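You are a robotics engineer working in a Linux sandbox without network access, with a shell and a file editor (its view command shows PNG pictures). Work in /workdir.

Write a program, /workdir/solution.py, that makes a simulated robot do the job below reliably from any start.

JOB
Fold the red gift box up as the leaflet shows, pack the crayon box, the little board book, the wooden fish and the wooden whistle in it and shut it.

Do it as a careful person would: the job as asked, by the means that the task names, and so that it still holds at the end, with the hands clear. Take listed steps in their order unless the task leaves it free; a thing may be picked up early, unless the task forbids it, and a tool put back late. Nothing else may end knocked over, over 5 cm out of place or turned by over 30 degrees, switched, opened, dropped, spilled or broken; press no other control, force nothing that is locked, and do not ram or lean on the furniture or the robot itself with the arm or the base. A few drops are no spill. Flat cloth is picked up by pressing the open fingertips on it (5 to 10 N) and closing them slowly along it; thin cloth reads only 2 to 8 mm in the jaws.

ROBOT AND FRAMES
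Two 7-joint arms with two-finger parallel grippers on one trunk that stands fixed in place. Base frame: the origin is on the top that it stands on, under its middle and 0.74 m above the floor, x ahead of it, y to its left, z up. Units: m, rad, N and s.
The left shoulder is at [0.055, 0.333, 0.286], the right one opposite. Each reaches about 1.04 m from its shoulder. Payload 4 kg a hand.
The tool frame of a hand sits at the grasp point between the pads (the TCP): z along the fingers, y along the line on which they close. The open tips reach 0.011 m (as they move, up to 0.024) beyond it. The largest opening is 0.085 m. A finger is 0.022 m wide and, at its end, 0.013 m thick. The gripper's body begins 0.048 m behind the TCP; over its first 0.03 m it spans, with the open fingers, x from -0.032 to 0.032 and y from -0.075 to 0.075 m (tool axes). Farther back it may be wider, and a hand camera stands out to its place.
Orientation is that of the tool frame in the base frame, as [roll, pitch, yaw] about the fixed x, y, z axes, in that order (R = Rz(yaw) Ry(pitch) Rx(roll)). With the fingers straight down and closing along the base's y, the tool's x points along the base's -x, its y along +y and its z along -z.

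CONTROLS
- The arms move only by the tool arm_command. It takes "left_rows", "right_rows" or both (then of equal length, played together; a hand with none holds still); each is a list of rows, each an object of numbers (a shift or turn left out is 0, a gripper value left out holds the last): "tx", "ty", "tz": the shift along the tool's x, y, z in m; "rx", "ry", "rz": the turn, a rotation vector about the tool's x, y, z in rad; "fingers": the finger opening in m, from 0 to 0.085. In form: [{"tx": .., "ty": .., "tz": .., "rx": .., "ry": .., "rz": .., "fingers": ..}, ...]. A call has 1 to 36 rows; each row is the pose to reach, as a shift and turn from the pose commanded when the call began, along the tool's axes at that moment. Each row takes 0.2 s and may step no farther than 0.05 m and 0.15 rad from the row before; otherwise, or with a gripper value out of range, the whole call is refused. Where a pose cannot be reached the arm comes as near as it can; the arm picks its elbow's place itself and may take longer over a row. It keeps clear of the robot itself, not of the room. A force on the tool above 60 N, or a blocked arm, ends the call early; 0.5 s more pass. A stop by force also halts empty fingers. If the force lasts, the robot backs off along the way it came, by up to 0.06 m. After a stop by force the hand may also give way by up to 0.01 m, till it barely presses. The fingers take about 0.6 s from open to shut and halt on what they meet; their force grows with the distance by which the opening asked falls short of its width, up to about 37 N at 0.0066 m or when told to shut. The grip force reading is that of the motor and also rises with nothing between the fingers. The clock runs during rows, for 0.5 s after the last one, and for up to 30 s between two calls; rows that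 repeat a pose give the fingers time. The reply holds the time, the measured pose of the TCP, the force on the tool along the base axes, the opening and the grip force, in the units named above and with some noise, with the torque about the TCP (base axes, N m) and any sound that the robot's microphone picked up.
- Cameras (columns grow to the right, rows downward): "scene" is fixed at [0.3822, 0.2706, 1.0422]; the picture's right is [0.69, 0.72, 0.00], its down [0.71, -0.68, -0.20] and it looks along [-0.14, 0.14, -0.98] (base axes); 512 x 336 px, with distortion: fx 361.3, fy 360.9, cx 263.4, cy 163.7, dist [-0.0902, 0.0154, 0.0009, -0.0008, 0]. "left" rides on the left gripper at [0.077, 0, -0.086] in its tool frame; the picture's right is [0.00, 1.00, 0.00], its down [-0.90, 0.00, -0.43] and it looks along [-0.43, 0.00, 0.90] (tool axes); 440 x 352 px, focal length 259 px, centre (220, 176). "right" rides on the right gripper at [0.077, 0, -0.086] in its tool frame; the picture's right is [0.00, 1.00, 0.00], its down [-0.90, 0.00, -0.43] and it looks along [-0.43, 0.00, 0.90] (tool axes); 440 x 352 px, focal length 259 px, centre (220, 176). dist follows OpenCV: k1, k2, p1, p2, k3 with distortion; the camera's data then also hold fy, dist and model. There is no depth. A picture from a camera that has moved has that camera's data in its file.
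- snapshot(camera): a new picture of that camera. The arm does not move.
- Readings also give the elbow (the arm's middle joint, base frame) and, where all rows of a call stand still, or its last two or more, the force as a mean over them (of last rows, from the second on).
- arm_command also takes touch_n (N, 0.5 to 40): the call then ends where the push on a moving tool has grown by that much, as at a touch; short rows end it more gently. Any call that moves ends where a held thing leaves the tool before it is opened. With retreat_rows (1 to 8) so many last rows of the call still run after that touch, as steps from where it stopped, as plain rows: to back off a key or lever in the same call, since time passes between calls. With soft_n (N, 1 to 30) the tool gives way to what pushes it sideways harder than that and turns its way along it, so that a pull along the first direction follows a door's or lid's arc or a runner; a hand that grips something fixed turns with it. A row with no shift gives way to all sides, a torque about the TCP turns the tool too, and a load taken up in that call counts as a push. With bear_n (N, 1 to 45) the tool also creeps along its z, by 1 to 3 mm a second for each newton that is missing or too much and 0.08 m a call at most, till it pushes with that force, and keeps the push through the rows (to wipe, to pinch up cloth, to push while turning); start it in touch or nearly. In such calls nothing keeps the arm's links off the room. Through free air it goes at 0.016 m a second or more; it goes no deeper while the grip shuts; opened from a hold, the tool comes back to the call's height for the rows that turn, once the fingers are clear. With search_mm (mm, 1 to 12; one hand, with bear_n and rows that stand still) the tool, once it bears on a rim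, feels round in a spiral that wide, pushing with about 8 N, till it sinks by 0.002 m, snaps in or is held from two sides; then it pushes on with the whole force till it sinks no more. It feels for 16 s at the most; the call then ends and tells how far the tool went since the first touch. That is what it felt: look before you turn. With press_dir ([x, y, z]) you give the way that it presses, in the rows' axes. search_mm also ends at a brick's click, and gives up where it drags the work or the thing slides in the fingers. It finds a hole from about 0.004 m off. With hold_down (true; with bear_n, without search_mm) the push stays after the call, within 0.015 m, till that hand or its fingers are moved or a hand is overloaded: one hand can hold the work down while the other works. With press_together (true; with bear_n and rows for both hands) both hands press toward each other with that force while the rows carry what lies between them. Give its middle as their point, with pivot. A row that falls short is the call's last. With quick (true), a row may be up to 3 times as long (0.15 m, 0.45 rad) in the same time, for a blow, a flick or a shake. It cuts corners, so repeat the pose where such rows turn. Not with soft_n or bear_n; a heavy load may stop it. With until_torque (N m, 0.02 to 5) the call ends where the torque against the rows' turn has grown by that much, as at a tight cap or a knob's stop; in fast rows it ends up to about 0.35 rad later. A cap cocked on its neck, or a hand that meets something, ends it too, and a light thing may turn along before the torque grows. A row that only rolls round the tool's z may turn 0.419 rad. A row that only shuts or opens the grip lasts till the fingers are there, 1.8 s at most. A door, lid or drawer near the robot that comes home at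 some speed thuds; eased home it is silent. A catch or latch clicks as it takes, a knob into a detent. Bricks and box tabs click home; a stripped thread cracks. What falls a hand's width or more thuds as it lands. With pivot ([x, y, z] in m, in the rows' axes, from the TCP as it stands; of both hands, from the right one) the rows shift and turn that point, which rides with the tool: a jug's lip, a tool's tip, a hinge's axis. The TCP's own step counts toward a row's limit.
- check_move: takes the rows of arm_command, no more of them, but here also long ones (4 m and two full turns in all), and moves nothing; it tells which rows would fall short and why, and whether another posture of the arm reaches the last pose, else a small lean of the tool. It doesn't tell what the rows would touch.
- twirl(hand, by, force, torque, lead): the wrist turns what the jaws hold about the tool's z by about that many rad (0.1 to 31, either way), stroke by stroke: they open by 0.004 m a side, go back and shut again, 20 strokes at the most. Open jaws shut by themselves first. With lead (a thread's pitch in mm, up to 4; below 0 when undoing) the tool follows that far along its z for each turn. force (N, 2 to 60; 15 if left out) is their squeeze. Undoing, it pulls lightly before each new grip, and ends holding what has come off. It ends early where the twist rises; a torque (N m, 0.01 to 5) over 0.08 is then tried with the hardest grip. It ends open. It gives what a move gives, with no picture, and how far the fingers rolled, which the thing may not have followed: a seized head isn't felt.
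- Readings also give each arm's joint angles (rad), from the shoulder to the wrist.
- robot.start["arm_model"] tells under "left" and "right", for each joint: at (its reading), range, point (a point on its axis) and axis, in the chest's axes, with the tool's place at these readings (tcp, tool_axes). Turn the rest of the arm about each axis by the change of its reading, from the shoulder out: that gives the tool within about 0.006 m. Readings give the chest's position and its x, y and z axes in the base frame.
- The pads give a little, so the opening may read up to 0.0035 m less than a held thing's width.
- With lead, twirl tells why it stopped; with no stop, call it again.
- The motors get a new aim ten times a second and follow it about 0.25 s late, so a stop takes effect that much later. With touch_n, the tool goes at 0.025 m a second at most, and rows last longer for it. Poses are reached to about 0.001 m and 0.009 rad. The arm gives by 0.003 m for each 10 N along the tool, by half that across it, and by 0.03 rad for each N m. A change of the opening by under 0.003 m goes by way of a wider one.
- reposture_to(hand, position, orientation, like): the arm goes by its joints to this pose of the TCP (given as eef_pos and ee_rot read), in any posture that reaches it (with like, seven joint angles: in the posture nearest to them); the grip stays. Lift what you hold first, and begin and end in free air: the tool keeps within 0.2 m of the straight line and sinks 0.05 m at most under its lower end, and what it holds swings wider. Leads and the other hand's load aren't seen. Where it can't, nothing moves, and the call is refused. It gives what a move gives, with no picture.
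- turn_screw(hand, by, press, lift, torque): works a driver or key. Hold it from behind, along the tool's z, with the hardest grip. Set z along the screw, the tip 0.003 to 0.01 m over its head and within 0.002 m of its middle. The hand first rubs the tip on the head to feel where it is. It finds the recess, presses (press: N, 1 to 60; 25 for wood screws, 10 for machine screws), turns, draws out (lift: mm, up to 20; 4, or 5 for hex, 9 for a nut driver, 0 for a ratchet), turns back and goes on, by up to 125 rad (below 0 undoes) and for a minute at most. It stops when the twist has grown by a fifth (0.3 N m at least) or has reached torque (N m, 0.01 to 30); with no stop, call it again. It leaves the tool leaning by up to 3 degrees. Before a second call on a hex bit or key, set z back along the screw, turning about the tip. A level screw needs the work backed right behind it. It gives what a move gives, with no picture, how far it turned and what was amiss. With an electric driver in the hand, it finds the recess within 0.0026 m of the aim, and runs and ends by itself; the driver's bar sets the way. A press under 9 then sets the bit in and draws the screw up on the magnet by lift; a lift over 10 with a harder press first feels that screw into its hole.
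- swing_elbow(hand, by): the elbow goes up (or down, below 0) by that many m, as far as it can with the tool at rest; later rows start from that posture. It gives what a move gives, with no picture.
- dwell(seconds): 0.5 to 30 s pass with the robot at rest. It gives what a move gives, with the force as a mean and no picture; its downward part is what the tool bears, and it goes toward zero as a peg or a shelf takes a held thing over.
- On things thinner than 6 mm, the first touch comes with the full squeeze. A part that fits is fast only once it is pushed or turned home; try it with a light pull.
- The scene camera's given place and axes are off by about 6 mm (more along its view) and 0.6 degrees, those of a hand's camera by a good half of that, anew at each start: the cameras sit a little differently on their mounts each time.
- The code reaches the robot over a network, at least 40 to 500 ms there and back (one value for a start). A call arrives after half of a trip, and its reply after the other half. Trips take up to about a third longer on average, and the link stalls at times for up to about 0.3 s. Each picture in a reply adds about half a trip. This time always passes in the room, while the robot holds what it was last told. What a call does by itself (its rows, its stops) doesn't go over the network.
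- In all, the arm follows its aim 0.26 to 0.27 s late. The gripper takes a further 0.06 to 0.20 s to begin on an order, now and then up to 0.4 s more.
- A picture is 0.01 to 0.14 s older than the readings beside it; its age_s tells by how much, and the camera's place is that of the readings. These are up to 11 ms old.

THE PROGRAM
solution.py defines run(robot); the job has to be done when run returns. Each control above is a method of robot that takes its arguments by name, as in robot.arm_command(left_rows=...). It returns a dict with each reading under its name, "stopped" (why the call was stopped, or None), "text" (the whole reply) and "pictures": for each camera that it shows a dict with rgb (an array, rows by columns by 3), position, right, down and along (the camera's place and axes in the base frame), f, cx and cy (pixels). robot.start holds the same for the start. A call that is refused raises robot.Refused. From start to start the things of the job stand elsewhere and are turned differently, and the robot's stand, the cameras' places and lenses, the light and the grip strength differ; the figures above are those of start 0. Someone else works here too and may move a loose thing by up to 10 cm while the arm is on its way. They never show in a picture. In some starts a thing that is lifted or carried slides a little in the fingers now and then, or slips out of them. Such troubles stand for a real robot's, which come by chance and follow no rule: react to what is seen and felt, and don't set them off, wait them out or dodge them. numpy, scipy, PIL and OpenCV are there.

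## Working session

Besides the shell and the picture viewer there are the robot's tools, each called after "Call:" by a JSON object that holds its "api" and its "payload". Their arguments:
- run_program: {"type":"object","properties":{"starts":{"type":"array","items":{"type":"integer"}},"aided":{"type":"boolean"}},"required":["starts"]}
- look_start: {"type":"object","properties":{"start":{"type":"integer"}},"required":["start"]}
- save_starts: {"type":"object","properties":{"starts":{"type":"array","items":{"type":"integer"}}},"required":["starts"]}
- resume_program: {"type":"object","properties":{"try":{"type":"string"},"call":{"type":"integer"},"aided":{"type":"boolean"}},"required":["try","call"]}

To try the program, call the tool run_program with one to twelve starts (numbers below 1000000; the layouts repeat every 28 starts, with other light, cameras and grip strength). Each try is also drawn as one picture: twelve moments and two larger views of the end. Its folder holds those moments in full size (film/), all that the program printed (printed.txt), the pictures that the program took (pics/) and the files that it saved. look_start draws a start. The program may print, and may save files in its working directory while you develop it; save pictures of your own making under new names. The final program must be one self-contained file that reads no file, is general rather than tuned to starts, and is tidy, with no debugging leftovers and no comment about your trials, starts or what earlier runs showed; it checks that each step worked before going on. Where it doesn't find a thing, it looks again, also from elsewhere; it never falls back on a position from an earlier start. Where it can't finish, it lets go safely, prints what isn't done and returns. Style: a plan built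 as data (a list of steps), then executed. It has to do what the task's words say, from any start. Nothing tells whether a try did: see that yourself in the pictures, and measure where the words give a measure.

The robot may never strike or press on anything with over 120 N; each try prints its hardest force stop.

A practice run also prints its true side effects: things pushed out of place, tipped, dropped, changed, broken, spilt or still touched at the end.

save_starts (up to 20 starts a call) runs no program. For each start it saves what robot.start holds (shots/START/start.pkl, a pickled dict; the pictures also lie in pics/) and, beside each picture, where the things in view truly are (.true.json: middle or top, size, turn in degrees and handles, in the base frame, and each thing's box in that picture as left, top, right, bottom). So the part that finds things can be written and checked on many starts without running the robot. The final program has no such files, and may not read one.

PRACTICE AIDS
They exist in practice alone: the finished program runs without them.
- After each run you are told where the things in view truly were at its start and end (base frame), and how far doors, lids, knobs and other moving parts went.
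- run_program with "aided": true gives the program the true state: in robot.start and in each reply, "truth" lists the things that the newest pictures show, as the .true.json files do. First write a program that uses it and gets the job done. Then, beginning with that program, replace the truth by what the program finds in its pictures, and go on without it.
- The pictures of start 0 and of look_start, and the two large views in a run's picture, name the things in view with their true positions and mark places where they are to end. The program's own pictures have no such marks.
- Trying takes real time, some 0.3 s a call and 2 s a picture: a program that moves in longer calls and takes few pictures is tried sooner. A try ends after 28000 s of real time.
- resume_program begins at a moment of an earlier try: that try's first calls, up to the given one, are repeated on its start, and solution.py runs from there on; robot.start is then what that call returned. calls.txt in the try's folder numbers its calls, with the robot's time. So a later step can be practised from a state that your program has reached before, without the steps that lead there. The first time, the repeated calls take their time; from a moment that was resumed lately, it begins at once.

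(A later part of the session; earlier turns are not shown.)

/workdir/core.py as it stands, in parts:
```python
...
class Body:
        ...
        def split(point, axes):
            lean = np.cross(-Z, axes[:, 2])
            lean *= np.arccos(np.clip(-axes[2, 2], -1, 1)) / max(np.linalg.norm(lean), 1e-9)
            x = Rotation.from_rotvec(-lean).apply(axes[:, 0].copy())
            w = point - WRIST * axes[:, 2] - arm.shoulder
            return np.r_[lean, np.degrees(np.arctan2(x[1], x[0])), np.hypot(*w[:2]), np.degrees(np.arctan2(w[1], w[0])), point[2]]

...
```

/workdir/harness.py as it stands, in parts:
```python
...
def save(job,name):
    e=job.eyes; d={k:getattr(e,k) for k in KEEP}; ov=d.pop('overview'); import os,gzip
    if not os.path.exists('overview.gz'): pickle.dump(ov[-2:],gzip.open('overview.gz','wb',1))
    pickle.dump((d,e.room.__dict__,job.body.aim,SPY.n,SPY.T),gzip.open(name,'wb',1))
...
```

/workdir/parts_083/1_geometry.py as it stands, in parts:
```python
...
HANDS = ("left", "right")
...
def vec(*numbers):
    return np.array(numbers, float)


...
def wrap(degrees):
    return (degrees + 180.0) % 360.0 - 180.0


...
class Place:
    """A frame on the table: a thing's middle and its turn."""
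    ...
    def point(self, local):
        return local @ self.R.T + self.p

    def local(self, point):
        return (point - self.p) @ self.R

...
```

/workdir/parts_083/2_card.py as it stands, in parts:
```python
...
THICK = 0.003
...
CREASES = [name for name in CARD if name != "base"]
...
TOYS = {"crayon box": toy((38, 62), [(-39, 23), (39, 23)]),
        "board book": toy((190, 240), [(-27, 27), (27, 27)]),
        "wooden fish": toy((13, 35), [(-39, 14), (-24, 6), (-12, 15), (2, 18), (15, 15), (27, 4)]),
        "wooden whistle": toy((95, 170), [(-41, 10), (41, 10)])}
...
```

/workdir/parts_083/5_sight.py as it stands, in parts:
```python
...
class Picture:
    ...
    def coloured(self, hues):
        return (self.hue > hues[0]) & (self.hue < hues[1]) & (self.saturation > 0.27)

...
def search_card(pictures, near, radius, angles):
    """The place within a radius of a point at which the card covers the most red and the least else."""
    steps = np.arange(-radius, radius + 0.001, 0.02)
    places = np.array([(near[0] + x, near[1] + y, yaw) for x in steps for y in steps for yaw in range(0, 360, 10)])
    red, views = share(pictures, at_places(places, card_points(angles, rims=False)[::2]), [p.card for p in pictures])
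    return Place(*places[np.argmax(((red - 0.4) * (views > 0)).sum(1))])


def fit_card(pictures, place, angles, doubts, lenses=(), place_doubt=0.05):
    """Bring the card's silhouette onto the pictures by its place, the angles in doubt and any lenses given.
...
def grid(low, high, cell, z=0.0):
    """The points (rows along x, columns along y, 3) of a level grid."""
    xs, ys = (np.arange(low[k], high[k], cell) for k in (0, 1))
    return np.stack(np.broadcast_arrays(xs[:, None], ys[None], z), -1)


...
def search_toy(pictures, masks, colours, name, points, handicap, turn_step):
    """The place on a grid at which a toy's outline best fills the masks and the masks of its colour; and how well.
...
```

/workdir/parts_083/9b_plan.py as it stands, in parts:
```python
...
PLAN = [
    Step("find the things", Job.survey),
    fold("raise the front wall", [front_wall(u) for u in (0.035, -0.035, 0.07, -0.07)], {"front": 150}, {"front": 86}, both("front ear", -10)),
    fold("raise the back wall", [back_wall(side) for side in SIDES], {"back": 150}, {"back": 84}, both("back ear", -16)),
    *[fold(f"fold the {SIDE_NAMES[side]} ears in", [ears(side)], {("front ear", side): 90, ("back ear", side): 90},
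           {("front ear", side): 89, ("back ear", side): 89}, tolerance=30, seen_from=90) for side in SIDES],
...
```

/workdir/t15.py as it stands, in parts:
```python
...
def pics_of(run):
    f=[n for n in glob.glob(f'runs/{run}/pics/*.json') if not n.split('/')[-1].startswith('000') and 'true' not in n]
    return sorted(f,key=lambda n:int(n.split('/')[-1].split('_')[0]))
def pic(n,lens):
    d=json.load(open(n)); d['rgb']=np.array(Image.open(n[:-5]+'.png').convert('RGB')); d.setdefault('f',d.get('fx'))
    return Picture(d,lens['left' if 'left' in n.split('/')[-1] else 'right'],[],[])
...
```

```bash
cd /workdir && cat parts/8_planner.py; sed -n 150,280p runs/083_start146/calls.txt | awk '{printf "%s:%d:%s ", $1,$2,substr($4,1,2)}'
```

```text
# ------------------------------------------------------------------------------------------------ planning
NEVER = 100.0  # the cost of what cannot be done
POST_RADIUS = 0.055
CAMERA, SIGHT = vec(0.077, 0, -0.086), vec(-sin(16.5), 0, cos(16.5))  # the line of sight passes well above the fingers
SLIDE_GRIPS = [(hand, pinch_hold(u, camera)) for hand in HANDS for u in (0.035, -0.035) for camera in SIDES]
DRAG_GRIPS = [(hand, press_hold(0 * Z, heading(a), heading(a), lean, None)) for hand in HANDS for a in range(0, 360, 60) for lean in (0, 25)]
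Folding = namedtuple("Folding", "worker hold strokes")
Packing = namedtuple("Packing", "hand grasp way")


def penalty(value, least, wanted):
    """Nothing from the value wanted up, 1 at the least that will do, and more than NEVER below that."""
    lack = np.maximum(wanted - value, 0) / (wanted - least)
    return NEVER * (lack > 1) + np.minimum(lack, 3) ** 2


def bit_by_bit(rate, places):
    """A rating of many places, worked out for a part of them at a time. Each part begins with the first place."""
    return np.concatenate([rate(np.r_[places[:1], part])[1:] for part in np.array_split(places, 1 + len(places) // 1000)])


def amid(obstacles, balls):
    """The cost of how near an arm, but for its fingers, comes to some points and to the table."""
    distance = np.minimum(obstacles.query(balls[:, :, 3:], distance_upper_bound=0.1)[0], balls[:, :, 3:, 2])
    return penalty((distance - RADII[3:]).min((1, 2)), -0.003, 0.02)


def view(height, lean, distance):
    """The pose that shows a point at some height over a frame's middle, from the frame's +x side."""
    R = tool(X, X, lean)
    return Pose(height * Z - R @ (distance * SIGHT + CAMERA), R, OPEN)


def best_first(options):
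    """Those of some options, each led by its cost, that can be done."""
    return [option[1:] for option in sorted(options, key=lambda option: option[0]) if option[0] < NEVER]


def alike(places, place):
    return (norm(places[:, :2] - place[:2]) < 0.04) & (np.abs(wrap(places[:, 2] - place[2])) < 15)


def all_round(point, step=15):
    return np.array([(point[0], point[1], yaw) for yaw in range(-180, 180, step)])


class Planner:
    """Rates ways for the arms and places for the box. Places come as arrays (n, 3) of x, y and yaw."""

    def __init__(self, arm, room):
        self.arm, self.room = arm, room

    def effort(self, hand, places, way):
        """How ill a way suits an arm at each place of the way's frame, and the arm's balls along it."""
        P, R = way_at_places(places, thinned(way, 0.03, 0.25))
        slack, balls = self.arm[hand].along(P, R)
        free = np.minimum(self.arm[hand].from_trunk(balls), self.room.from_others(balls) - RADII)
        return penalty(slack.min(1), 0.08, 0.5) + penalty(free.min((1, 2)), 0.004, 0.04), balls

    def work(self, hand, places, way):
        """The same for a way at the box, where the fingers should keep off the toys on the table."""
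        cost, balls = self.effort(hand, places, way)
        return cost + 3 * (1 - self.room.from_toys(balls[:, :, :3]).min((1, 2)) / 0.06) ** 2, balls

    def lying(self, places, states):
        """How ill the card lies at each place while its creases go through some states. The first place will do."""
        def judged(value, least, wanted):
            return penalty(value, min(least, value[0] - 0.002) if len(states) == 1 else least, wanted)

        local = np.concatenate([card_points(angles)[::2] for angles in states])
        points, first = at_places(places, local), len(local) // len(states)
        weight = at_places(places, np.array([card_points(angles, rims=False).mean(0) for angles in states] + [0 * Z]))
        standing = np.concatenate([points[:, local[:, 2] > 0.008, :2], points[:, :1, :2] + 9], 1)
        from_posts = np.min([norm(standing - post[:2]).min(1) for post in self.room.posts], 0) - POST_RADIUS
        overhang = np.maximum(-self.room.inside(points[:, :first]), 0).max(1)
        return (judged(self.room.inside(weight).min(1), 0.035, 0.09) + judged(from_posts, 0.0, 0.03) + 2 * overhang
                + judged(self.room.from_others(points).min(1), 0.008, 0.04)
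                + judged(self.room.from_toys(np.maximum(points[:, :first], (-9, -9, TOY_HEIGHT))).min(1), 0.012, 0.05))

    def folding(self, places, methods):
        """At each place, the cost of the best way of doing a fold, and that way."""
        best, choices = np.full(len(places), np.inf), [None] * len(places)
        for method in methods:
            for worker in HANDS:
                strokes = [[self.stroke(worker, places, stroke) for stroke in variants] for variants in method.strokes]
                for hold in method.holds:
                    cost, holding = self.work(other(worker), places, hold.way)
                    cost += penalty(self.room.inside(at_places(places, hold.way[-1].p[None]))[:, 0], 0.0, 0.04)
                    picks = []
                    for variants in strokes:
                        costs = np.array([cost + alone for alone, _ in variants])
                        for together, (_, balls) in zip(costs, variants):
                            fit = together < np.minimum(best, NEVER)
                            together[fit] += penalty(gap(balls[fit], holding[fit, -1:], RADII + STRAY).min((1, 2)), 0.011, 0.03)
                        cost = costs.min(0)
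                        picks.append(costs.argmin(0))
                    for k in np.flatnonzero(cost < best):
                        best[k] = cost[k]
                        choices[k] = Folding(worker, hold, [variants[pick[k]] for variants, pick in zip(method.strokes, picks)])
        return best, choices

    def stroke(self, hand, places, stroke):
        """The cost of a stroke, and the arm's balls along that part of it during which the other hand holds."""
        cost, balls = self.work(hand, places, poses_of(stroke))
        for k, move in enumerate(stroke):
            if move.verb == "lower":
                from_edge = self.room.inside(at_places(places, finger_ends(move.way[-1]))).max(1) + 0.01
                cost += 1.0 + penalty(np.abs(from_edge), 0.02, 0.035)
            if move.verb == "dip":
                cost += penalty(-self.room.inside(at_places(places, finger_ends(move.way[-1]))).max(1), 0.012, 0.035)
            if move.verb == "hold":
                balls = self.effort(hand, places, stroke[k - 1].way[-1:] + poses_of(stroke[k:]))[1]
        return cost, balls

    def taking(self, places, name, obstacles):
        """For each hand and grasp, the cost of taking up a toy at each of some places, amid obstacles."""
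        costs = {}
        for grasp in grasps(name):
            way = grasp_way(grasp)
            p, R, opening = way[1]
            fingers = np.array([p + R @ vec(x, side * (opening / 2 + 0.005), reach(opening) - 0.006) for x in (-0.006, 0.006) for side in SIDES])
            for hand in HANDS:
                cost, balls = self.effort(hand, places, way)
                cost += penalty(obstacles.query(at_places(places, fingers))[0].min(1), 0.007, 0.02)
                costs[hand, grasp] = cost + amid(obstacles, balls)
        return costs

    def drawing(self, toy, name, obstacles):
        """The best way to draw a toy by its top to where it is easily taken up: the cost, hand, way and shift."""
        shifts = np.array([[length * heading(a) for length in np.arange(0, 0.31, 0.03)] for a in range(0, 360, 20)])
        places = (toy.numbers + shifts).reshape(-1, 3)
        points = at_places(places, rim(TOYS[name].outline, 0.015)[0] + 0.008 * Z)
        from_posts = norm(points[:, :, None] - self.room.posts).min((1, 2)) - POST_RADIUS
        track = sum(penalty(value, min(least, value[0] - 0.004), wanted) for value, least, wanted in (
            (self.room.inside(points).min(1), 0.02, 0.05), (from_posts, 0, 0.02), (self.room.from_others(points).min(1), 0.01, 0.04),
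            (obstacles.query(points)[0].min(1), 0.004, 0.025)))
        ending = np.min(list(self.taking(places, name, obstacles).values()), 0).reshape(shifts.shape[:2]) + norm(shifts)
        options = []
        for a, camera, lean, outward in product(range(0, 360, 30), SIDES, (10, 25, 40, 52), (0, 1)):
            way = on_toy(name, heading(a), camera, lean, outward)
            for hand in HANDS:
                cost, balls = self.effort(hand, places, way)
                cost += track + amid(obstacles, balls) + 0.3 * outward
                cost = (np.maximum.accumulate(cost.reshape(ending.shape), 1) * 0.5 + 2 * ending)[:, 1:]
                options.append((cost.min(), hand, toy.way(way), shifts[:, 1:].reshape(-1, 3)[cost.argmin()]))
        return min(options, key=lambda option: option[0])

    def packing(self, places, takings):
        """At each place of the box, the cost of the best way of putting a toy in, and that way."""
        best, choices = np.full(len(places), np.inf), [None] * len(places)
        for (hand, grasp), taking in takings.items():
            for way in slot_ways(grasp):
                cost = taking + self.effort(hand, places, way)[0]
                for k in np.flatnonzero(cost < best):
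                    best[k], choices[k] = cost[k], Packing(hand, grasp, way)
        return best, choices

    def setting_aside(self, name, takings, obstacles, track):
        """The cost of the best way of moving a toy to a bare part of the table away from a track, and that way."""
        spots = self.room.points[::3, ::3].reshape(-1, 3)
        from_track = track.query(spots)[0]
        free = np.minimum.reduce([self.room.inside(spots) - 0.015, self.room.from_others(spots), obstacles.query(spots)[0], from_track - 0.02])
        cramped = penalty(free, 0.055, 0.085) + penalty(from_track, 0, 0.3) + NEVER * (norm(spots) > 0.9)
        roomy = np.argsort(cramped)[:80]
        places = np.concatenate([all_round(spot, 30) for spot in spots[roomy]])
        options = []
        for (hand, grasp), cost in self.taking(places, name, obstacles).items():
            cost += takings[hand, grasp] + np.repeat(cramped[roomy], 12)
            options.append((cost.min(), Packing(hand, grasp, Place(*places[cost.argmin()]).way(grasp_way(grasp)))))
        return min(options, key=lambda option: option[0])

    def viewpoints(self, target, poses, hands, dislike):
        """The hands and poses from which a point on the table is best seen. dislike rates the sides seen from."""
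        options, places = [], all_round(target)
        for pose in poses:
            sight = at_places(places, np.linspace(0, 1, 8)[:, None] * (pose.p + pose.R @ CAMERA))
            hidden = np.maximum(0.18 - norm(sight[:, :, None, :2] - self.room.posts[:, :2]).min((1, 2)), 0) / 0.09
            for hand in hands:
                cost = self.effort(hand, places, [pose])[0] + hidden ** 2 + dislike(places[:, 2])
                options.append((cost.min(), hand, Place(*places[cost.argmin()]).pose(pose)))
        return best_first(options)

    def rests(self, hand, now, avoid):
        """Poses high over the table, near the present one, in which an arm keeps away from the other's balls."""
        places, options = all_round(self.arm[hand].shoulder), []
        poses = [Pose(vec(far, 0, 0.34), tool(X), now.opening) for far in (0.24, 0.32, 0.42, 0.52)]
        barriers = np.cumsum(self.effort(hand, places, poses[:1])[0] > NEVER)
        beyond = barriers != barriers[np.argmin(np.abs(places[:, 2] - np.degrees(self.arm[hand].chart(now)[4])))]
        for pose in poses:
            cost, balls = self.effort(hand, places, [pose])
            cost += np.interp(gap(balls, avoid).min((1, 2)), [-0.2, 0.0, 0.02, 0.08], [6, 3.5, 0.65, 0])
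            cost += 0.3 * norm(balls[:, 0, 0] - now.p) + 0.5 * (1 - cos(places[:, 2])) + 1.5 * beyond
            options += [(cost[k], hand, Place(*places[k]).pose(pose)) for k in np.argsort(cost)[:2]]
        return best_first(options)

    def destination(self, place, angles, states, rate):
        """Where the box is best brought for a step: the cost of the step there, and the legs of the way, if there is one.

        Each leg is a hand, its hold and places. The box is slid by its front wall; flat card is dragged and not turned.
        """
        x, y, yaw = place.numbers
        grips, turns = (SLIDE_GRIPS, np.arange(0, 360, 10)) if angles.get("front", 0) > 60 else (DRAG_GRIPS, vec(0))
        xs, ys = (at + 0.025 * np.arange(np.floor((low - at) / 0.025), (high - at) / 0.025 + 1)
                  for at, low, high in ((x, min(x, 0.1), max(x, 0.55)), (y, min(y, -0.5), max(y, 0.6))))
        lattice = np.stack(np.meshgrid(xs, ys, yaw + turns, indexing="ij"), -1)
        order = np.argsort(norm(lattice - place.numbers).ravel())
        order = order[(self.room.inside(lattice.reshape(-1, 3)[order] * (1, 1, 0)) > 0.03) | (order == order[0])]
        lying = bit_by_bit(lambda part: self.lying(part, [angles]), lattice.reshape(-1, 3)[order])
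        order, lying = order[lying < NEVER], lying[lying < NEVER]
        places, count = lattice.reshape(-1, 3)[order], len(order)
        graph = self.slide_graph(grips, np.unravel_index(order, lattice.shape[:3]), lattice.shape[:3], places, lying)
        costs, before = dijkstra(graph, indices=0, return_predecessors=True)
        bound = costs[:count] + lying
        best, goal = NEVER, None
        for part in np.array_split(np.argsort(bound), 1 + count // 250):
            part = part[bound[part] < best]
            if len(part):
                total = costs[part] + self.lying(places[part], states)
                part, total = part[total < best], total[total < best]
            if len(part):
                total += rate(places[part])[0]
                best, goal = min((best, goal), (total.min(), part[total.argmin()]), key=lambda pair: pair[0])
        if goal is None:
            return NEVER, None
        legs, best = [], best - costs[goal]
        while goal != 0:
            if goal < count:
                legs.insert(0, (*grips[before[goal] // count - 1], []))
            else:
                legs[0][2].insert(0, Place(*places[goal % count]))
            goal = before[goal]
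        return best, legs

    def slide_graph(self, grips, cells, shape, places, lying):
        """Nodes for the box at each place: free, and then in each of the grips. Edges for gripping and for sliding."""
        count = len(places)
        number = np.full(np.add(shape, (1, 1, 0)), -1)
        number[cells] = np.arange(count)
        edges = []
        for layer, (hand, hold) in enumerate(grips, 1):
            cost = bit_by_bit(lambda part: self.work(hand, part, hold.way)[0], places) + lying
            here = np.flatnonzero(cost < NEVER)
            edges += [(here, here + layer * count, (0.15 if hold.verb == "pinch" else 0.3) + 0.1 * cost[here]),
                      (here + layer * count, here, np.full(len(here), 1e-6))]
            for step in np.indices((3, 3, 3)).reshape(3, -1).T - 1:
                there = number[cells[0][here] + step[0], cells[1][here] + step[1], (cells[2][here] + step[2]) % shape[2]]
                free = (there >= 0) & (cost[there] < NEVER) & step.any() & (abs(step[2]) < shape[2])
                edges.append((here[free] + layer * count, there[free] + layer * count, 0.012 * norm(step) * (1 + 3 * cost[there[free]])))
        tails, heads, lengths = (np.concatenate(column) for column in zip(*edges))
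        return csr_matrix((lengths, (tails, heads)), shape=((len(grips) + 1) * count,) * 2)


150:373:ar 151:375:ar 152:377:ar 153:377:sn 154:384:ar 155:384:sn 156:387:ar 157:389:sw 158:389:ar 159:389:sn 160:405:sw 161:407:ar 162:415:ar 163:416:ar 164:416:sn 165:418:ar 166:420:ar 167:422:ar 168:424:ar 169:426:ar 170:431:ar 171:432:ar 172:434:ar 173:435:ar 174:437:ar 175:439:ar 176:439:sn 177:444:ar 178:446:ar 179:452:ar 180:452:sn 181:455:ar 182:456:sw 183:456:sn 184:477:sw 185:479:ar 186:487:ar 187:488:ar 188:488:sn 189:491:ar 190:493:ar 191:494:ar 192:496:ar 193:498:ar 194:503:ar 195:504:ar 196:506:ar 197:507:ar 198:509:ar 199:511:ar 200:512:sw 201:512:sn 202:517:ar 203:519:ar 204:525:ar 205:525:sn 206:529:ar 207:529:sw 208:530:ar 209:530:sn 210:544:sw 211:546:ar 212:554:ar 213:555:ar 214:555:sn 215:558:ar 216:560:ar 217:561:ar 218:563:ar 219:565:ar 220:570:ar 221:571:ar 222:573:ar 223:574:ar 224:576:ar 225:578:ar 226:579:sw 227:579:sn 228:584:ar 229:585:ar 230:591:ar 231:592:sn 232:595:ar 233:596:sw 234:596:sn 235:614:sw 236:616:ar 237:624:ar 238:625:ar 239:626:sw 240:626:sn 241:628:ar 242:630:ar 243:632:ar 244:634:ar 245:636:ar 246:640:ar 247:641:ar 248:643:ar 249:645:ar 250:647:ar 251:648:ar 252:648:sn 253:654:ar 254:655:ar 255:661:ar 256:661:sn 257:665:ar 258:665:sn 259:682:ar 260:690:ar 261:691:ar 262:691:sn 263:694:ar 264:696:ar 265:698:ar 266:699:ar 267:702:ar 268:707:ar 269:708:ar 270:710:ar 271:711:ar 272:713:ar 273:715:ar 274:716:sw 275:716:sn 276:721:ar 277:723:ar 
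```

```bash
cd /workdir; ls runs/083_start145/film; python - <<'E'
from PIL import Image
import glob
d='/workdir/runs/083_start145/'
W=Image.new('RGB',(1500,1000))
f=sorted(glob.glob(d+'film/*'))
print([ (n.split('/')[-1],Image.open(n).size) for n in f][-4:])
def crop(n,box,k): 
    im=Image.open(d+n).convert('RGB').crop(box).resize((500,500),Image.LANCZOS); im=im.point(lambda v:int(255*(v/255)**0.7)); W.paste(im,(500*(k%3),500*(k//3)))
crop('pics/655_right.png',(130,40,310,220),0)
crop('pics/658_left.png',(130,40,310,220),1)
crop('pics/677_right.png',(140,35,320,215),2)
crop('pics/679_left.png',(130,35,310,215),3)
crop('pics/745_right.png',(60,20,380,340),4)
crop('pics/786_right.png',(60,20,380,340),5)
W.save('/workdir/v/a.png')
E
```

```text
00_0s.png
01_73s.png
02_126s.png
03_206s.png
04_319s.png
05_546s.png
06_771s.png
07_1127s.png
08_1329s.png
09_1642s.png
10_1924s.png
11_2253s.png
[('08_1329s.png', (640, 400)), ('09_1642s.png', (640, 400)), ('10_1924s.png', (640, 400)), ('11_2253s.png', (640, 400))]
```

View /workdir/v/a.png

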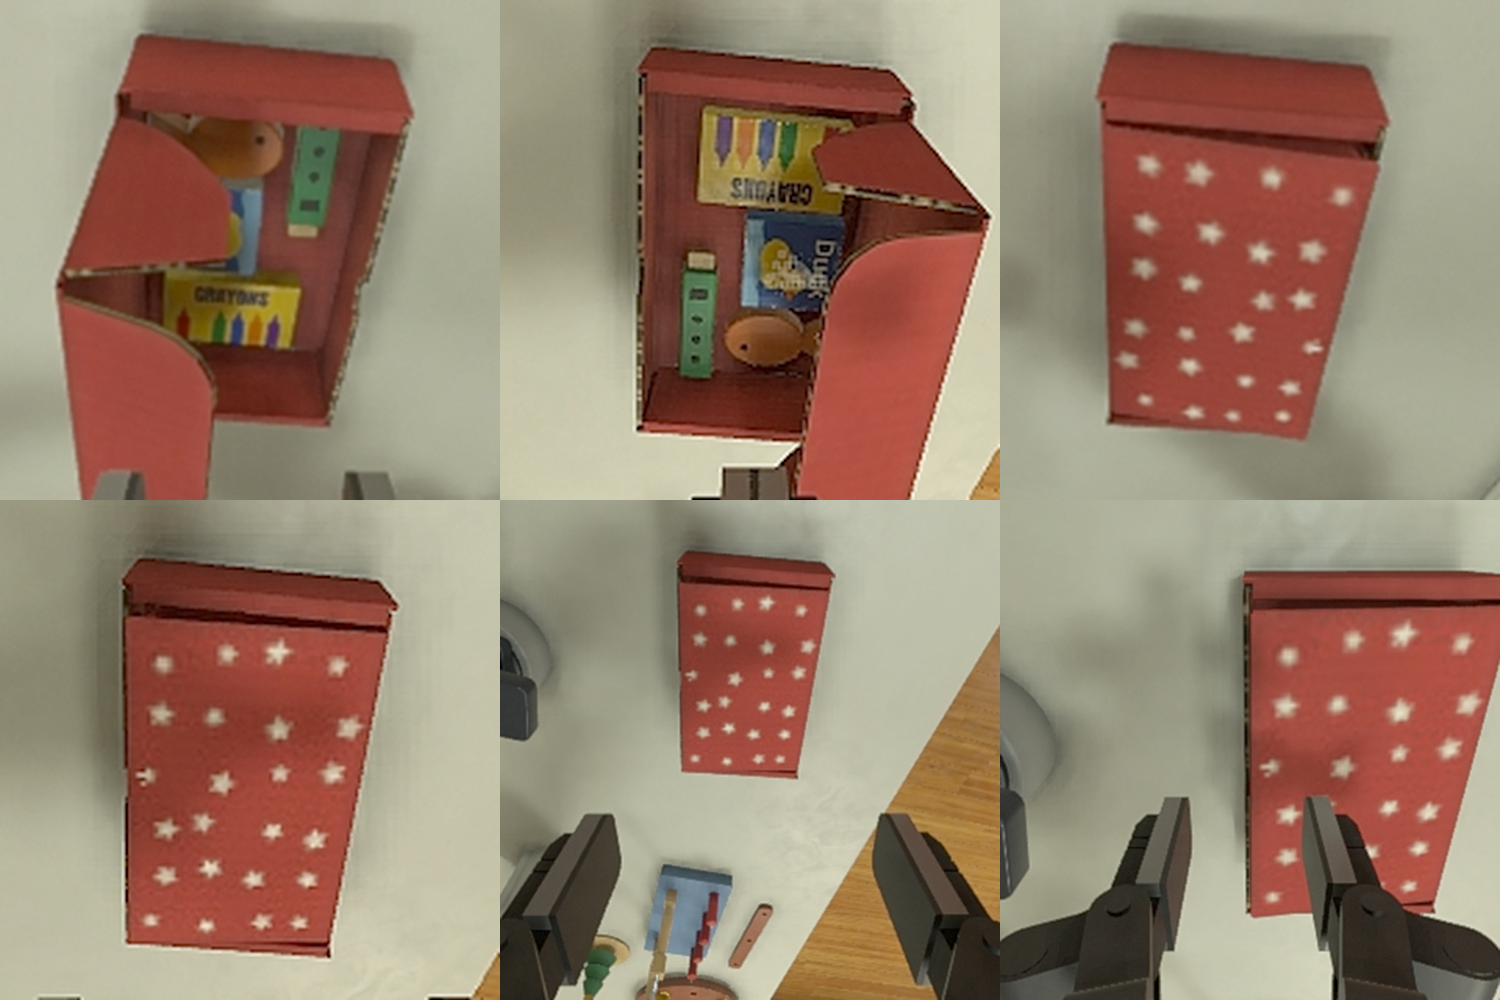

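```bash
cd /workdir; for r in runs/082_*; do echo $r; awk '/STEP 13/{f=1} f' $r/log.txt | grep "look\|wait\|SOUND" | sed 's/.*| T//' | cut -c1-70 | tr '\n' ';'; echo; done
```

```text
runs/082_start112
  ;[578]   wait 5 bw=84 l=5 tf=119 ; tf=69 ;  ;[615]   wait 10 bw=91 l=91 tf=89 ;  ;
runs/082_start113
  ;[577]   wait 5 bw=84 l=5 tf=117 ; bw=87 tf=68 ;  ;[617]   wait 10 bw=91 l=91 tf=89 ;  ;
runs/082_start115
  ;[658]   wait 5 bw=84 l=6 tf=116 ; bw=87 tf=67 ;  ;[700]   wait 10 bw=91 l=90 tf=89 ;  ;
runs/082_start119
  ;[600]   wait 5 bw=84 l=7 tf=117 ; bw=87 tf=68 ;  ;[640]   wait 10 liw=98 bw=91 l=91 tf=89 ;  ;
runs/082_start121
  ;[560]   wait 5 bw=84 l=6 tf=121 ; bw=87 tf=70 ;  ;[596]   wait 10 bw=91 l=91 tf=89 ;  ;
runs/082_start122
  ;[654]   wait 5 bw=84 l=6 tf=119 ; tf=69 ;  ;[697]   wait 10 bw=91 l=91 tf=89 ;  ;
runs/082_start123
  ;[560]   wait 5 bw=84 l=7 tf=124 ; tf=73 ;  ;[599]   wait 10 bw=91 l=90 tf=89 ;  ;
runs/082_start126
  ;[599]   wait 5 bw=87 tf=123 l=7 ; tf=71 ;  ;[639]   wait 10 bw=91 tf=89 l=91 ;  ;
runs/082_start131
  ;[584]   wait 5 bw=84 l=6 tf=118 ; bw=87 tf=69 ;  ;[622]   wait 10 bw=91 l=90 tf=89 ;  ;
runs/082_start137
  ;[643]   wait 5 bw=88 l=5 tf=119 ; tf=69 ;  ;[681]   wait 10 bw=91 l=91 tf=89 ;  ;
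```

```bash
cd /workdir && tail -22 runs/082_start112/trace.txt | cut -c1-120; for r in runs/083_start1{45,55,57,60,64,67,52,66}; do echo $r $(awk '$4=="dwell"{d[++n]=NR} {t[NR]=$2;k[NR]=$4} END{ if("'$r'"~/145/) e=614; else e=d[n]; for(i=e-13;i<=e;i++) printf "%s:%.1f ",substr(k[i],1,2),t[i]-t[i-1]}' $r/calls.txt); done
```

```text
[598] r -36 -59 34 o3.0 F(0 0 -1) Fo(0 0 0)   2.6 -0.5 0.1
[599] r -36 -59 35 o34.0 F(0 0 1) Fo(0 0 0)   2.9 0.5 0.1
[600] r -30 -62 143 o34.0 F(0 1 -1) Fo(0 1 0)   2.9 0.5 0.1
[601] r 119 1 278 o34.0 F(0 -1 1) Fo(0 2 0)   2.9 0.5 0.1
[602] r 122 -3 277 o34.0 F(1 0 1) Fo(0 1 1)   2.9 0.5 0.1
[604] l -70 0 296 o0.0 F(-1 0 0) Fo(1 -1 0)   2.9 0.5 0.1
[606] l -266 116 317 o0.0 F(0 1 0) Fo(0 0 1)   1.1 -1.5 -0.1
[607] r -1 67 235 o36.2 F(1 1 0) Fo(1 0 0)   1.1 -1.5 -0.1
[608] r 0 5 144 o36.3 F(-1 0 2) Fo(0 0 0) bw=91 l=22 tf=108  0.1 -1.2 -0.1
[609] l -0 129 59 o59.8 F(-1 0 0) Fo(0 0 4)   0.1 -1.2 -0.1
[610] l -0 70 38 o59.8 F(0 -1 -1) Fo(-1 0 2)   0.1 -1.2 -0.1
[611] r -0 -27 75 o50.7 F(0 0 2) Fo(0 -1 0) l=69  0.1 -1.2 -0.1
[612] r 0 -33 80 o62.5 F(1 0 4) Fo(0 1 0) tf=104  0.4 -0.2 -0.1
[613] r -0 -39 81 o75.1 F(1 1 3) Fo(0 1 0)   0.7 0.7 -0.1
[614] r 0 -43 60 o75.1 F(-1 1 3) Fo(0 0 0) l=90 tf=90  0.7 0.7 -0.1
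[615] r 1 -43 60 o75.1 F(-2 -1 2) Fo(1 0 1)   0.7 0.7 -0.1
[616] r 2 -44 69 o74.7 F(0 0 0) Fo(0 0 0)   0.7 0.7 -0.1
[617] r -2 -43 139 o74.7 F(0 0 0) Fo(0 0 0)   0.7 0.7 -0.1
[618] l -2 132 57 o59.8 F(0 0 0) Fo(0 0 0)   0.7 0.7 -0.1
[619] r 126 -2 285 o74.7 F(1 0 0) Fo(0 0 1)   0.7 0.7 -0.1
[621] l -69 -2 303 o59.8 F(0 1 -1) Fo(0 0 1)   0.7 0.7 -0.1
[622] l -71 1 301 o59.8 F(0 0 0) Fo(0 0 0)   0.7 0.7 -0.1
runs/083_start145 sn:0.3 ar:7.0 sw:2.3 ar:5.9 ar:5.5 sw:1.1 ar:3.7 sw:1.5 ar:2.3 ar:3.9 ar:1.3 ar:1.0 ar:2.3 dw:10.8
runs/083_start155 ar:6.2 sn:0.1 ar:5.9 sn:0.1 ar:6.5 ar:5.7 ar:5.3 ar:3.4 ar:2.0 ar:3.8 ar:1.1 ar:1.4 ar:2.0 dw:10.6
runs/083_start157 ar:6.4 sn:0.5 ar:6.3 sn:0.5 ar:2.9 ar:5.6 ar:3.8 ar:1.2 ar:2.4 ar:3.6 ar:1.4 ar:1.7 ar:2.4 dw:11.0
runs/083_start160 sn:0.2 ar:4.6 sw:1.6 ar:6.6 ar:5.3 ar:3.6 sw:1.3 ar:1.0 ar:2.2 ar:3.3 ar:1.2 ar:1.5 ar:2.1 dw:10.8
runs/083_start164 sn:0.4 sw:2.1 ar:6.1 ar:6.1 sw:2.0 ar:5.6 ar:3.6 ar:1.1 ar:2.4 ar:3.5 ar:1.4 ar:1.7 ar:2.4 dw:11.0
runs/083_start167 sn:0.3 ar:4.4 sw:2.2 ar:5.9 ar:5.4 sw:1.2 ar:3.5 sw:1.4 ar:2.3 ar:4.0 ar:1.2 ar:1.5 ar:2.2 dw:10.8
runs/083_start152 sn:0.3 ar:5.0 sw:2.1 ar:6.0 ar:5.5 sw:1.4 ar:3.8 sw:1.5 ar:2.5 ar:3.5 ar:1.3 ar:1.6 ar:2.3 dw:10.8
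runs/083_start166 sn:0.2 sw:2.7 ar:8.0 ar:1.7 ar:6.3 ar:0.9 ar:5.4 ar:3.4 ar:2.1 ar:3.4 ar:1.1 ar:1.4 ar:2.1 dw:10.8
```

```bash
cd /workdir && cat t18.py | head -40; cat runs/083_start145/pics/655_right.json | head -c 900; grep -n "class Place" -A32 parts/1_geometry.py
```

```text
from t15 import *
run='082_start119'; d,rd,aim=load_state(run,0); f=pics_of(run); log=open(f'runs/{run}/log.txt').read()
names=[n for n in f if 70<int(n.split('/')[-1].split('_')[0])<90]; print([n.split('/')[-1] for n in names])
for a in range(len(names)-1):
    P=[pic(n,d['lens']) for n in names[a:a+2]]; st=PLAN[1]; after={**st.resting,**st.besides}; out=[]
    for part in (1,.5,0):
        g=partly({},after,part); doubts={name: 15 if name in g else 1 for name in CREASES}
        pl,A,q=fit_card(P,Place(0.295,-0.147,104.1),g,doubts); out.append('f=%.0f mis %d q %.2f'%(A['front'],mismatch(P,pl,A),q))
    print(out)
{"position": [0.3223, -0.1693, 0.3544], "right": [-0.9662, -0.2579, -0.0018], "down": [-0.1835, 0.683, 0.707], "along": [-0.1811, 0.6834, -0.7072], "f": 259.1, "cx": 220.0, "cy": 176.0, "age_s": 0.016}143:class Place:
144-    """A frame on the table: a thing's middle and its turn."""
145-
146-    def __init__(self, x, y, yaw):
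147-        self.numbers = vec(x, y, wrap(yaw))
148-        self.p, self.R = vec(x, y, 0), turn(Z, yaw)
149-
150-    def point(self, local):
151-        return local @ self.R.T + self.p
152-
153-    def local(self, point):
154-        return (point - self.p) @ self.R
155-
156-    def pose(self, pose):
157-        return Pose(self.point(pose.p), self.R @ pose.R, pose.opening)
158-
159-    def way(self, poses):
160-        return [self.pose(pose) for pose in poses]
161-
162-
163-def at_places(places, points):
164-    """Points (n, 3) of a thing's frame in the base frame, for each of its places (m, 3)."""
165-    return points @ np.swapaxes(turn(Z, places[:, 2]), 1, 2) + (places * vec(1, 1, 0))[:, None]
166-
167-
168-def way_at_places(places, way):
169-    P, R = arrays(way)
170-    return at_places(places, P), turn(Z, places[:, 2])[:, None] @ R
171-
172-
```

```bash
cd /workdir && sed -n 1,16p t15.py && cat > t21.py <<'E'
from t15 import *
import sys
ends={'145':(0.234,0.0445,-79.7),'155':(0.248,0.05,-81.3),'157':(0.255,0.034,-81),'160':(0.262,0.114,-70.7),'164':(0.239,-0.059,-104),'167':(0.265,0.109,-71.6),'152':(0.271,0.087,-73.2),'166':(0.218,-0.126,-131)}
A={}
for st in PLAN[1:14]:
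    if st.resting: A.update({**st.resting,**st.besides})
for k,pl in ends.items():
    run='083_start'+k; f=pics_of(run); 
    f=[n for n in f if 'scene' not in n]
    pair=f[-22:-20] if k=='145' else f[-4:-2]
    lens={h:np.zeros(7) for h in HANDS}
    P=[pic(n,lens) for n in pair]
    doubts={name: 15 if name=='tuck' else 5 if name in A else 1 for name in CREASES}
    place,ang,q=fit_card(P,Place(*pl),A,doubts)
    place,ang,q=fit_card(P,place,ang,doubts,list(lens.values()))
    print(k,[n.split('/')[-1] for n in pair],place.numbers,'q %.2f'%q,{n:round(ang[n]) for n in ('tuck','lid','back','front',('wing',1),('wing',-1))})
E
python t21.py
```

```text
from t6 import *
import glob,re,json,os
from PIL import Image
def pics_of(run):
    f=[n for n in glob.glob(f'runs/{run}/pics/*.json') if not n.split('/')[-1].startswith('000') and 'true' not in n]
    return sorted(f,key=lambda n:int(n.split('/')[-1].split('_')[0]))
def pic(n,lens):
    d=json.load(open(n)); d['rgb']=np.array(Image.open(n[:-5]+'.png').convert('RGB')); d.setdefault('f',d.get('fx'))
    return Picture(d,lens['left' if 'left' in n.split('/')[-1] else 'right'],[],[])
def cases(k):
    for f in sorted(glob.glob(f'runs/0[6-9]*/state_{k}.pkl')):
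        run=f.split('/')[1]; log=open(f'runs/{run}/log.txt').read()
        m=re.search(rf'END {k} True.*pics (\d+)',log)
        if not m or 'STEP 0' not in log: continue
        d,rd,aim=load_state(run,k); n=pics_of(run)[int(m.group(1))-1]
        if os.path.exists(n[:-5]+'.png') and 'packed' in d: yield run,d,n
145 ['655_right.json', '658_left.json'] [  0.26    0.056 -80.015] q 0.63 {'tuck': 105, 'lid': 0, 'back': 104, 'front': 94, ('wing', 1): 93, ('wing', -1): 93}
155 ['656_right.json', '658_left.json'] [  0.253   0.048 -80.562] q 0.99 {'tuck': 72, 'lid': 1, 'back': 87, 'front': 91, ('wing', 1): 91, ('wing', -1): 91}
157 ['662_right.json', '664_right.json'] [  0.259   0.037 -81.7  ] q 1.00 {'tuck': 68, 'lid': 1, 'back': 86, 'front': 91, ('wing', 1): 95, ('wing', -1): 94}
160 ['653_right.json', '655_left.json'] [  0.265   0.113 -70.676] q 1.00 {'tuck': 70, 'lid': 0, 'back': 88, 'front': 91, ('wing', 1): 92, ('wing', -1): 97}
164 ['681_left.json', '684_right.json'] [   0.244   -0.059 -104.095] q 0.99 {'tuck': 71, 'lid': 0, 'back': 87, 'front': 92, ('wing', 1): 93, ('wing', -1): 96}
167 ['777_right.json', '779_left.json'] [  0.265   0.11  -71.32 ] q 1.00 {'tuck': 71, 'lid': 0, 'back': 88, 'front': 91, ('wing', 1): 94, ('wing', -1): 96}
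152 ['705_right.json', '708_left.json'] [  0.278   0.087 -73.345] q 1.00 {'tuck': 70, 'lid': 0, 'back': 87, 'front': 91, ('wing', 1): 93, ('wing', -1): 95}
166 ['826_left.json', '833_right.json'] [   0.227   -0.128 -130.987] q 0.99 {'tuck': 70, 'lid': 0, 'back': 89, 'front': 89, ('wing', 1): 95, ('wing', -1): 93}
```

```bash
cd /workdir && cat > t22.py <<'E'
from t15 import *
A={}
for st in PLAN[1:14]:
    if st.resting: A.update({**st.resting,**st.besides})
f=pics_of('083_start145'); name=lambda n:n.split('/')[-1][:-5]
D={name(n):n for n in f}
lens={h:np.zeros(7) for h in HANDS}
P=[pic(D[n],lens) for n in ('655_right','658_left')]
doubts={name: 15 if name=='tuck' else 5 if name in A else 1 for name in CREASES}
place=search_card(P,vec(.26,.05,0),0.08,A)
for k in range(3):
    place,ang,q=fit_card(P,place,A,doubts,list(lens.values()) if k==2 else ())
    print(place.numbers,'q %.2f'%q,{n:round(ang[n]) for n in ('tuck','lid','back','front',('wing',1),('wing',-1))})
for nm in TOYS:
    floor=grid(place.p-0.13,place.p+0.13,0.001,THICK)
    p=P[1]; col=p.coloured(TOYS[nm].hues)
    pl,sc=search_toy([p],[~p.red],[col],nm,floor,0*floor[...,0],3); print(nm,place.local(pl.p)[:2],wrap(pl.numbers[2]-place.numbers[2]),round(sc,2))
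B={**A,'lid':85,'tuck':92}
for pair in (('677_right','679_left'),('681_right','683_left'),('702_right','705_left'),('732_right','734_left'),('762_right','766_right'),('781_right','784_right')):
    P=[pic(D[n],lens) for n in pair]
    pl=search_card(P,place.p,0.06,B); pl=Place(*pl.numbers[:2],place.numbers[2])
    pl,ang,q=fit_card(P,pl,B,{**doubts,'lid':15})
    print(pair,pl.numbers,'q %.2f'%q,{n:round(ang[n]) for n in ('tuck','lid','back','front')})
E
python t22.py
```

```text
[  0.264   0.052 -79.65 ] q 0.99 {'tuck': 69, 'lid': 1, 'back': 87, 'front': 91, ('wing', 1): 94, ('wing', -1): 95}
[  0.264   0.052 -79.647] q 0.98 {'tuck': 69, 'lid': 1, 'back': 87, 'front': 91, ('wing', 1): 94, ('wing', -1): 95}
[  0.264   0.053 -80.454] q 0.98 {'tuck': 72, 'lid': 0, 'back': 88, 'front': 91, ('wing', 1): 93, ('wing', -1): 93}
crayon box [-0.052  0.005] 89.45420438867643 0.51
board book [0.002 0.021] 92.45420438867643 0.36
wooden fish [0.053 0.012] -84.54579561132358 0.41
wooden whistle [ 0.046 -0.029] -177.54579561132357 0.75
('677_right', '679_left') [  0.26    0.052 -80.131] q 0.99 {'tuck': 92, 'lid': 80, 'back': 92, 'front': 89}
('681_right', '683_left') [  0.26    0.052 -80.195] q 0.99 {'tuck': 92, 'lid': 81, 'back': 92, 'front': 88}
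('702_right', '705_left') [  0.253   0.05  -79.936] q 0.99 {'tuck': 92, 'lid': 80, 'back': 92, 'front': 87}
('732_right', '734_left') [  0.244   0.048 -79.727] q 0.99 {'tuck': 92, 'lid': 80, 'back': 92, 'front': 88}
('762_right', '766_right') [  0.234   0.046 -79.501] q 0.93 {'tuck': 92, 'lid': 82, 'back': 92, 'front': 86}
('781_right', '784_right') [  0.233   0.046 -79.528] q 0.95 {'tuck': 92, 'lid': 84, 'back': 91, 'front': 87}
```

```bash
cd /workdir && grep -h "toy_in_box" runs/082_*/log.txt runs/081_*/log.txt | sed 's/.*toy_in_box //' | python -c "
import sys,re,numpy as np
from collections import defaultdict
E=defaultdict(list)
for l in sys.stdin:
    m=re.match(r'(.*?) \[(.*?)\] score (\S+) true \[(.*?)\]',l)
    if not m: print(l.strip()); continue
    a=np.array(m[2].split(),float); t=np.array(m[4].split(),float); E[m[1]].append([*(1000*(a[:2]-t[:2])),*(1000*t[:2]),a[2],float(m[3])])
np.set_printoptions(precision=1,suppress=True,linewidth=200)
for k,v in E.items():
    v=np.array(v); print(k); print(' du',v[:,0]); print(' dv',v[:,1]); print(' u',v[:,2]); print(' yaw',v[:,4].round()); print(' sc',(100*v[:,5]).round())
"; sed -n 95,142p parts/1_geometry.py; cat t6.py | head -30
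```

```text
crayon box None score 0.00 true [ 0.2347 -0.4761  0.009 ] (12s)
crayon box None score 0.00 true [ 0.2375 -0.4768  0.009 ] (14s)
crayon box None score 0.00 true [ 0.2382 -0.4799  0.009 ] (12s)
crayon box None score 0.00 true [ 0.6506 -0.2994  0.009 ] (12s)
crayon box None score 0.00 true [ 0.6515 -0.2988  0.009 ] (12s)
crayon box None score 0.00 true [ 0.6528 -0.2991  0.009 ] (13s)
crayon box None score 0.00 true [ 0.0629 -0.1629  0.009 ] (14s)
crayon box None score 0.00 true [ 0.0658 -0.1609  0.009 ] (11s)
crayon box None score 0.00 true [-0.2669  0.6934  0.009 ] (10s)
crayon box None score 0.00 true [-0.2772  0.6896  0.009 ] (10s)
crayon box None score 0.00 true [-0.2731  0.6883  0.009 ] (11s)
crayon box
 du [-1.3  0.  -0.6 -1.2 -0.4  1.1  0.7 -1.  -1.  -0.1 -2.4]
 dv [ 1.3 -0.1  1.  -2.   1.  -1.6 -0.3 -0.5 -0.7  0.8 -5.6]
 u [-50.  -49.6 -48.4 -49.6 -49.6 -50.8 -50.7 -50.  -48.8 -49.4 -50. ]
 yaw [-92. -85. -87. -87. -88. -89. -92. -89. -90. -89.  92.]
 sc [57. 69. 60. 70. 57. 58. 66. 78. 74. 71. 52.]
board book
 du [-0.7  0.9  1.4  0.   1.4 -2.5  0.1 -0.1 -0.9  0.7 -0.8]
 dv [ 0.7 -2.1 -0.1 -4.1  1.8 -1.6 -0.1  1.  -3.4  3.  -0.5]
 u [6.3 6.5 4.5 5.6 6.  5.1 7.  6.  5.6 4.5 5. ]
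 yaw [ -89. -178.  -90.  -91.  -88.  -89.  -89. -180.  -88. -176.   92.]
 sc [69. 75. 73. 73. 82. 71. 83. 82. 75. 76. 63.]
wooden fish
 du [  0.3   1.4  -0.8   2.5   0.9   0.1   0.4   1.6  -1.7  -1.3 364. ]
 dv [  -5.5   -8.5   -6.4  -10.1    9.3   -5.8   -6.    -8.1    9.    -6.8 -695.3]
 u [  55.2   54.8   55.5   53.9   55.3   55.1   55.2   52.7   56.3   55.6 -420.9]
 yaw [-87. -86. -93. -85.  92. -86. -93. -85.  92. -90. 157.]
 sc [86. 68. 85. 55. 80. 87. 80. 77. 80. 71. 49.]
wooden whistle
 du [-0.7  0.1 -0.6  0.   1.5  1.   2.2 -0.6  2.2 -0.3 -0.6]
 dv [ 0.6 -2.9  1.3  0.   0.4 -0.3  0.  -1.   0.9 -1.2 -0.6]
 u [25.7 26.4 27.7 28.6 27.6 23.4 25.3 24.  25.2 26.9 34.6]
 yaw [  0.  -2.  -0.  -2.   0.   1.   0.  -1.  -0.   1. 178.]
 sc [78. 75. 80. 72. 76. 78. 78. 81. 80. 77. 76.]
    """The corners (4, 3) of the fingers' backs at their tips, or so far behind them."""
    return pose.p + np.array([(x, y * (pose.opening / 2 + 0.006), reach(pose.opening) - back) for x in (-0.011, 0.011) for y in (-1, 1)]) @ pose.R.T


def shifted(pose, by):
    return pose._replace(p=pose.p + by)


def raised(pose, by=0.08):
    return shifted(pose, by * Z)


def drawn_back(pose, by):
    return shifted(pose, -by * pose.R[:, 2])


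def opened(pose, opening):
    return pose._replace(opening=opening)


def spun(way):
    """The same way with the camera on the other side."""
    return [pose._replace(R=pose.R * vec(-1, -1, 1)) for pose in way]


def arrays(way):
    return np.array([pose.p for pose in way]), np.array([pose.R for pose in way])


def densify(way, step=0.045, angle=0.135):
    """The poses along a way after its first, no farther apart than a step and an angle (rad)."""
    poses = []
    for a, b in zip(way, way[1:]):
        twist = rotvec(a.R.T @ b.R)
        count = max(1, int(np.ceil(max(norm(b.p - a.p) / step, norm(twist) / angle))))
        poses += [Pose(a.p + (b.p - a.p) * t, a.R @ matrix(twist * t), b.opening) for t in np.arange(1, count + 1) / count]
    return poses


def thinned(way, step, angle):
    """A way without the poses that lie within a step and an angle (rad) of the one before."""
    kept = way[:1]
    for pose in way[1:-1]:
        if norm(pose.p - kept[-1].p) > step or norm(rotvec(kept[-1].R.T @ pose.R)) > angle:
            kept.append(pose)
    return kept + way[1:][-1:]


from offline import *
import gzip,sys
def load_state(run,k):
    d,rd,aim,n,T=pickle.load(gzip.open(f'runs/{run}/state_{k}.pkl','rb')); return d,rd,aim
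def drawmap(room,cards,toys,name='v/a.png',res=0.002):
    pts=grid((-0.45,-0.95),(0.85,0.75),res); im=np.full(pts.shape[:2]+(3,),255,np.uint8)
    im[room.inside(pts)<0]=(190,150,110); im[room.from_others(pts)<0.005]=(120,120,120)
    px=lambda p:(int((p[1]+0.95)/res),int((p[0]+0.45)/res))
    for p in room.posts: cv2.circle(im,px(p),int(.05/res),(0,0,0),-1)
    for c,col in zip(cards,[(255,0,0),(255,150,0),(200,0,200),(0,160,160)]*9):
        for p in c: cv2.circle(im,px(p),1,col,-1)
    for t in toys:
        for p in t: cv2.circle(im,px(p),2,(0,150,0),-1)
    cv2.imwrite(name,im[::-1,::-1,::-1])
if __name__=='__main__':
    d,rd,aim=load_state('062_start6',1); s=load(6); arm={h:Arm(s,h) for h in HANDS}; room=Room(rd['posts']); room.__dict__.update(rd); pl=Planner(arm,room)
    A=d['angles']; P=d['place']; st=PLAN[2]; cards=[P.point(card_points(A))]
    room.put(cards[0],[])
    c,legs=pl.destination(P,A,states(A,st),lambda Q: pl.folding(Q,st.methods)); print(c,[(l[0],l[2][-1].numbers) for l in legs])
    cards+=[l[2][-1].point(card_points(A)) for l in legs]
    drawmap(room,cards,[toy_points(*t) for t in d['toys'].items()])
```

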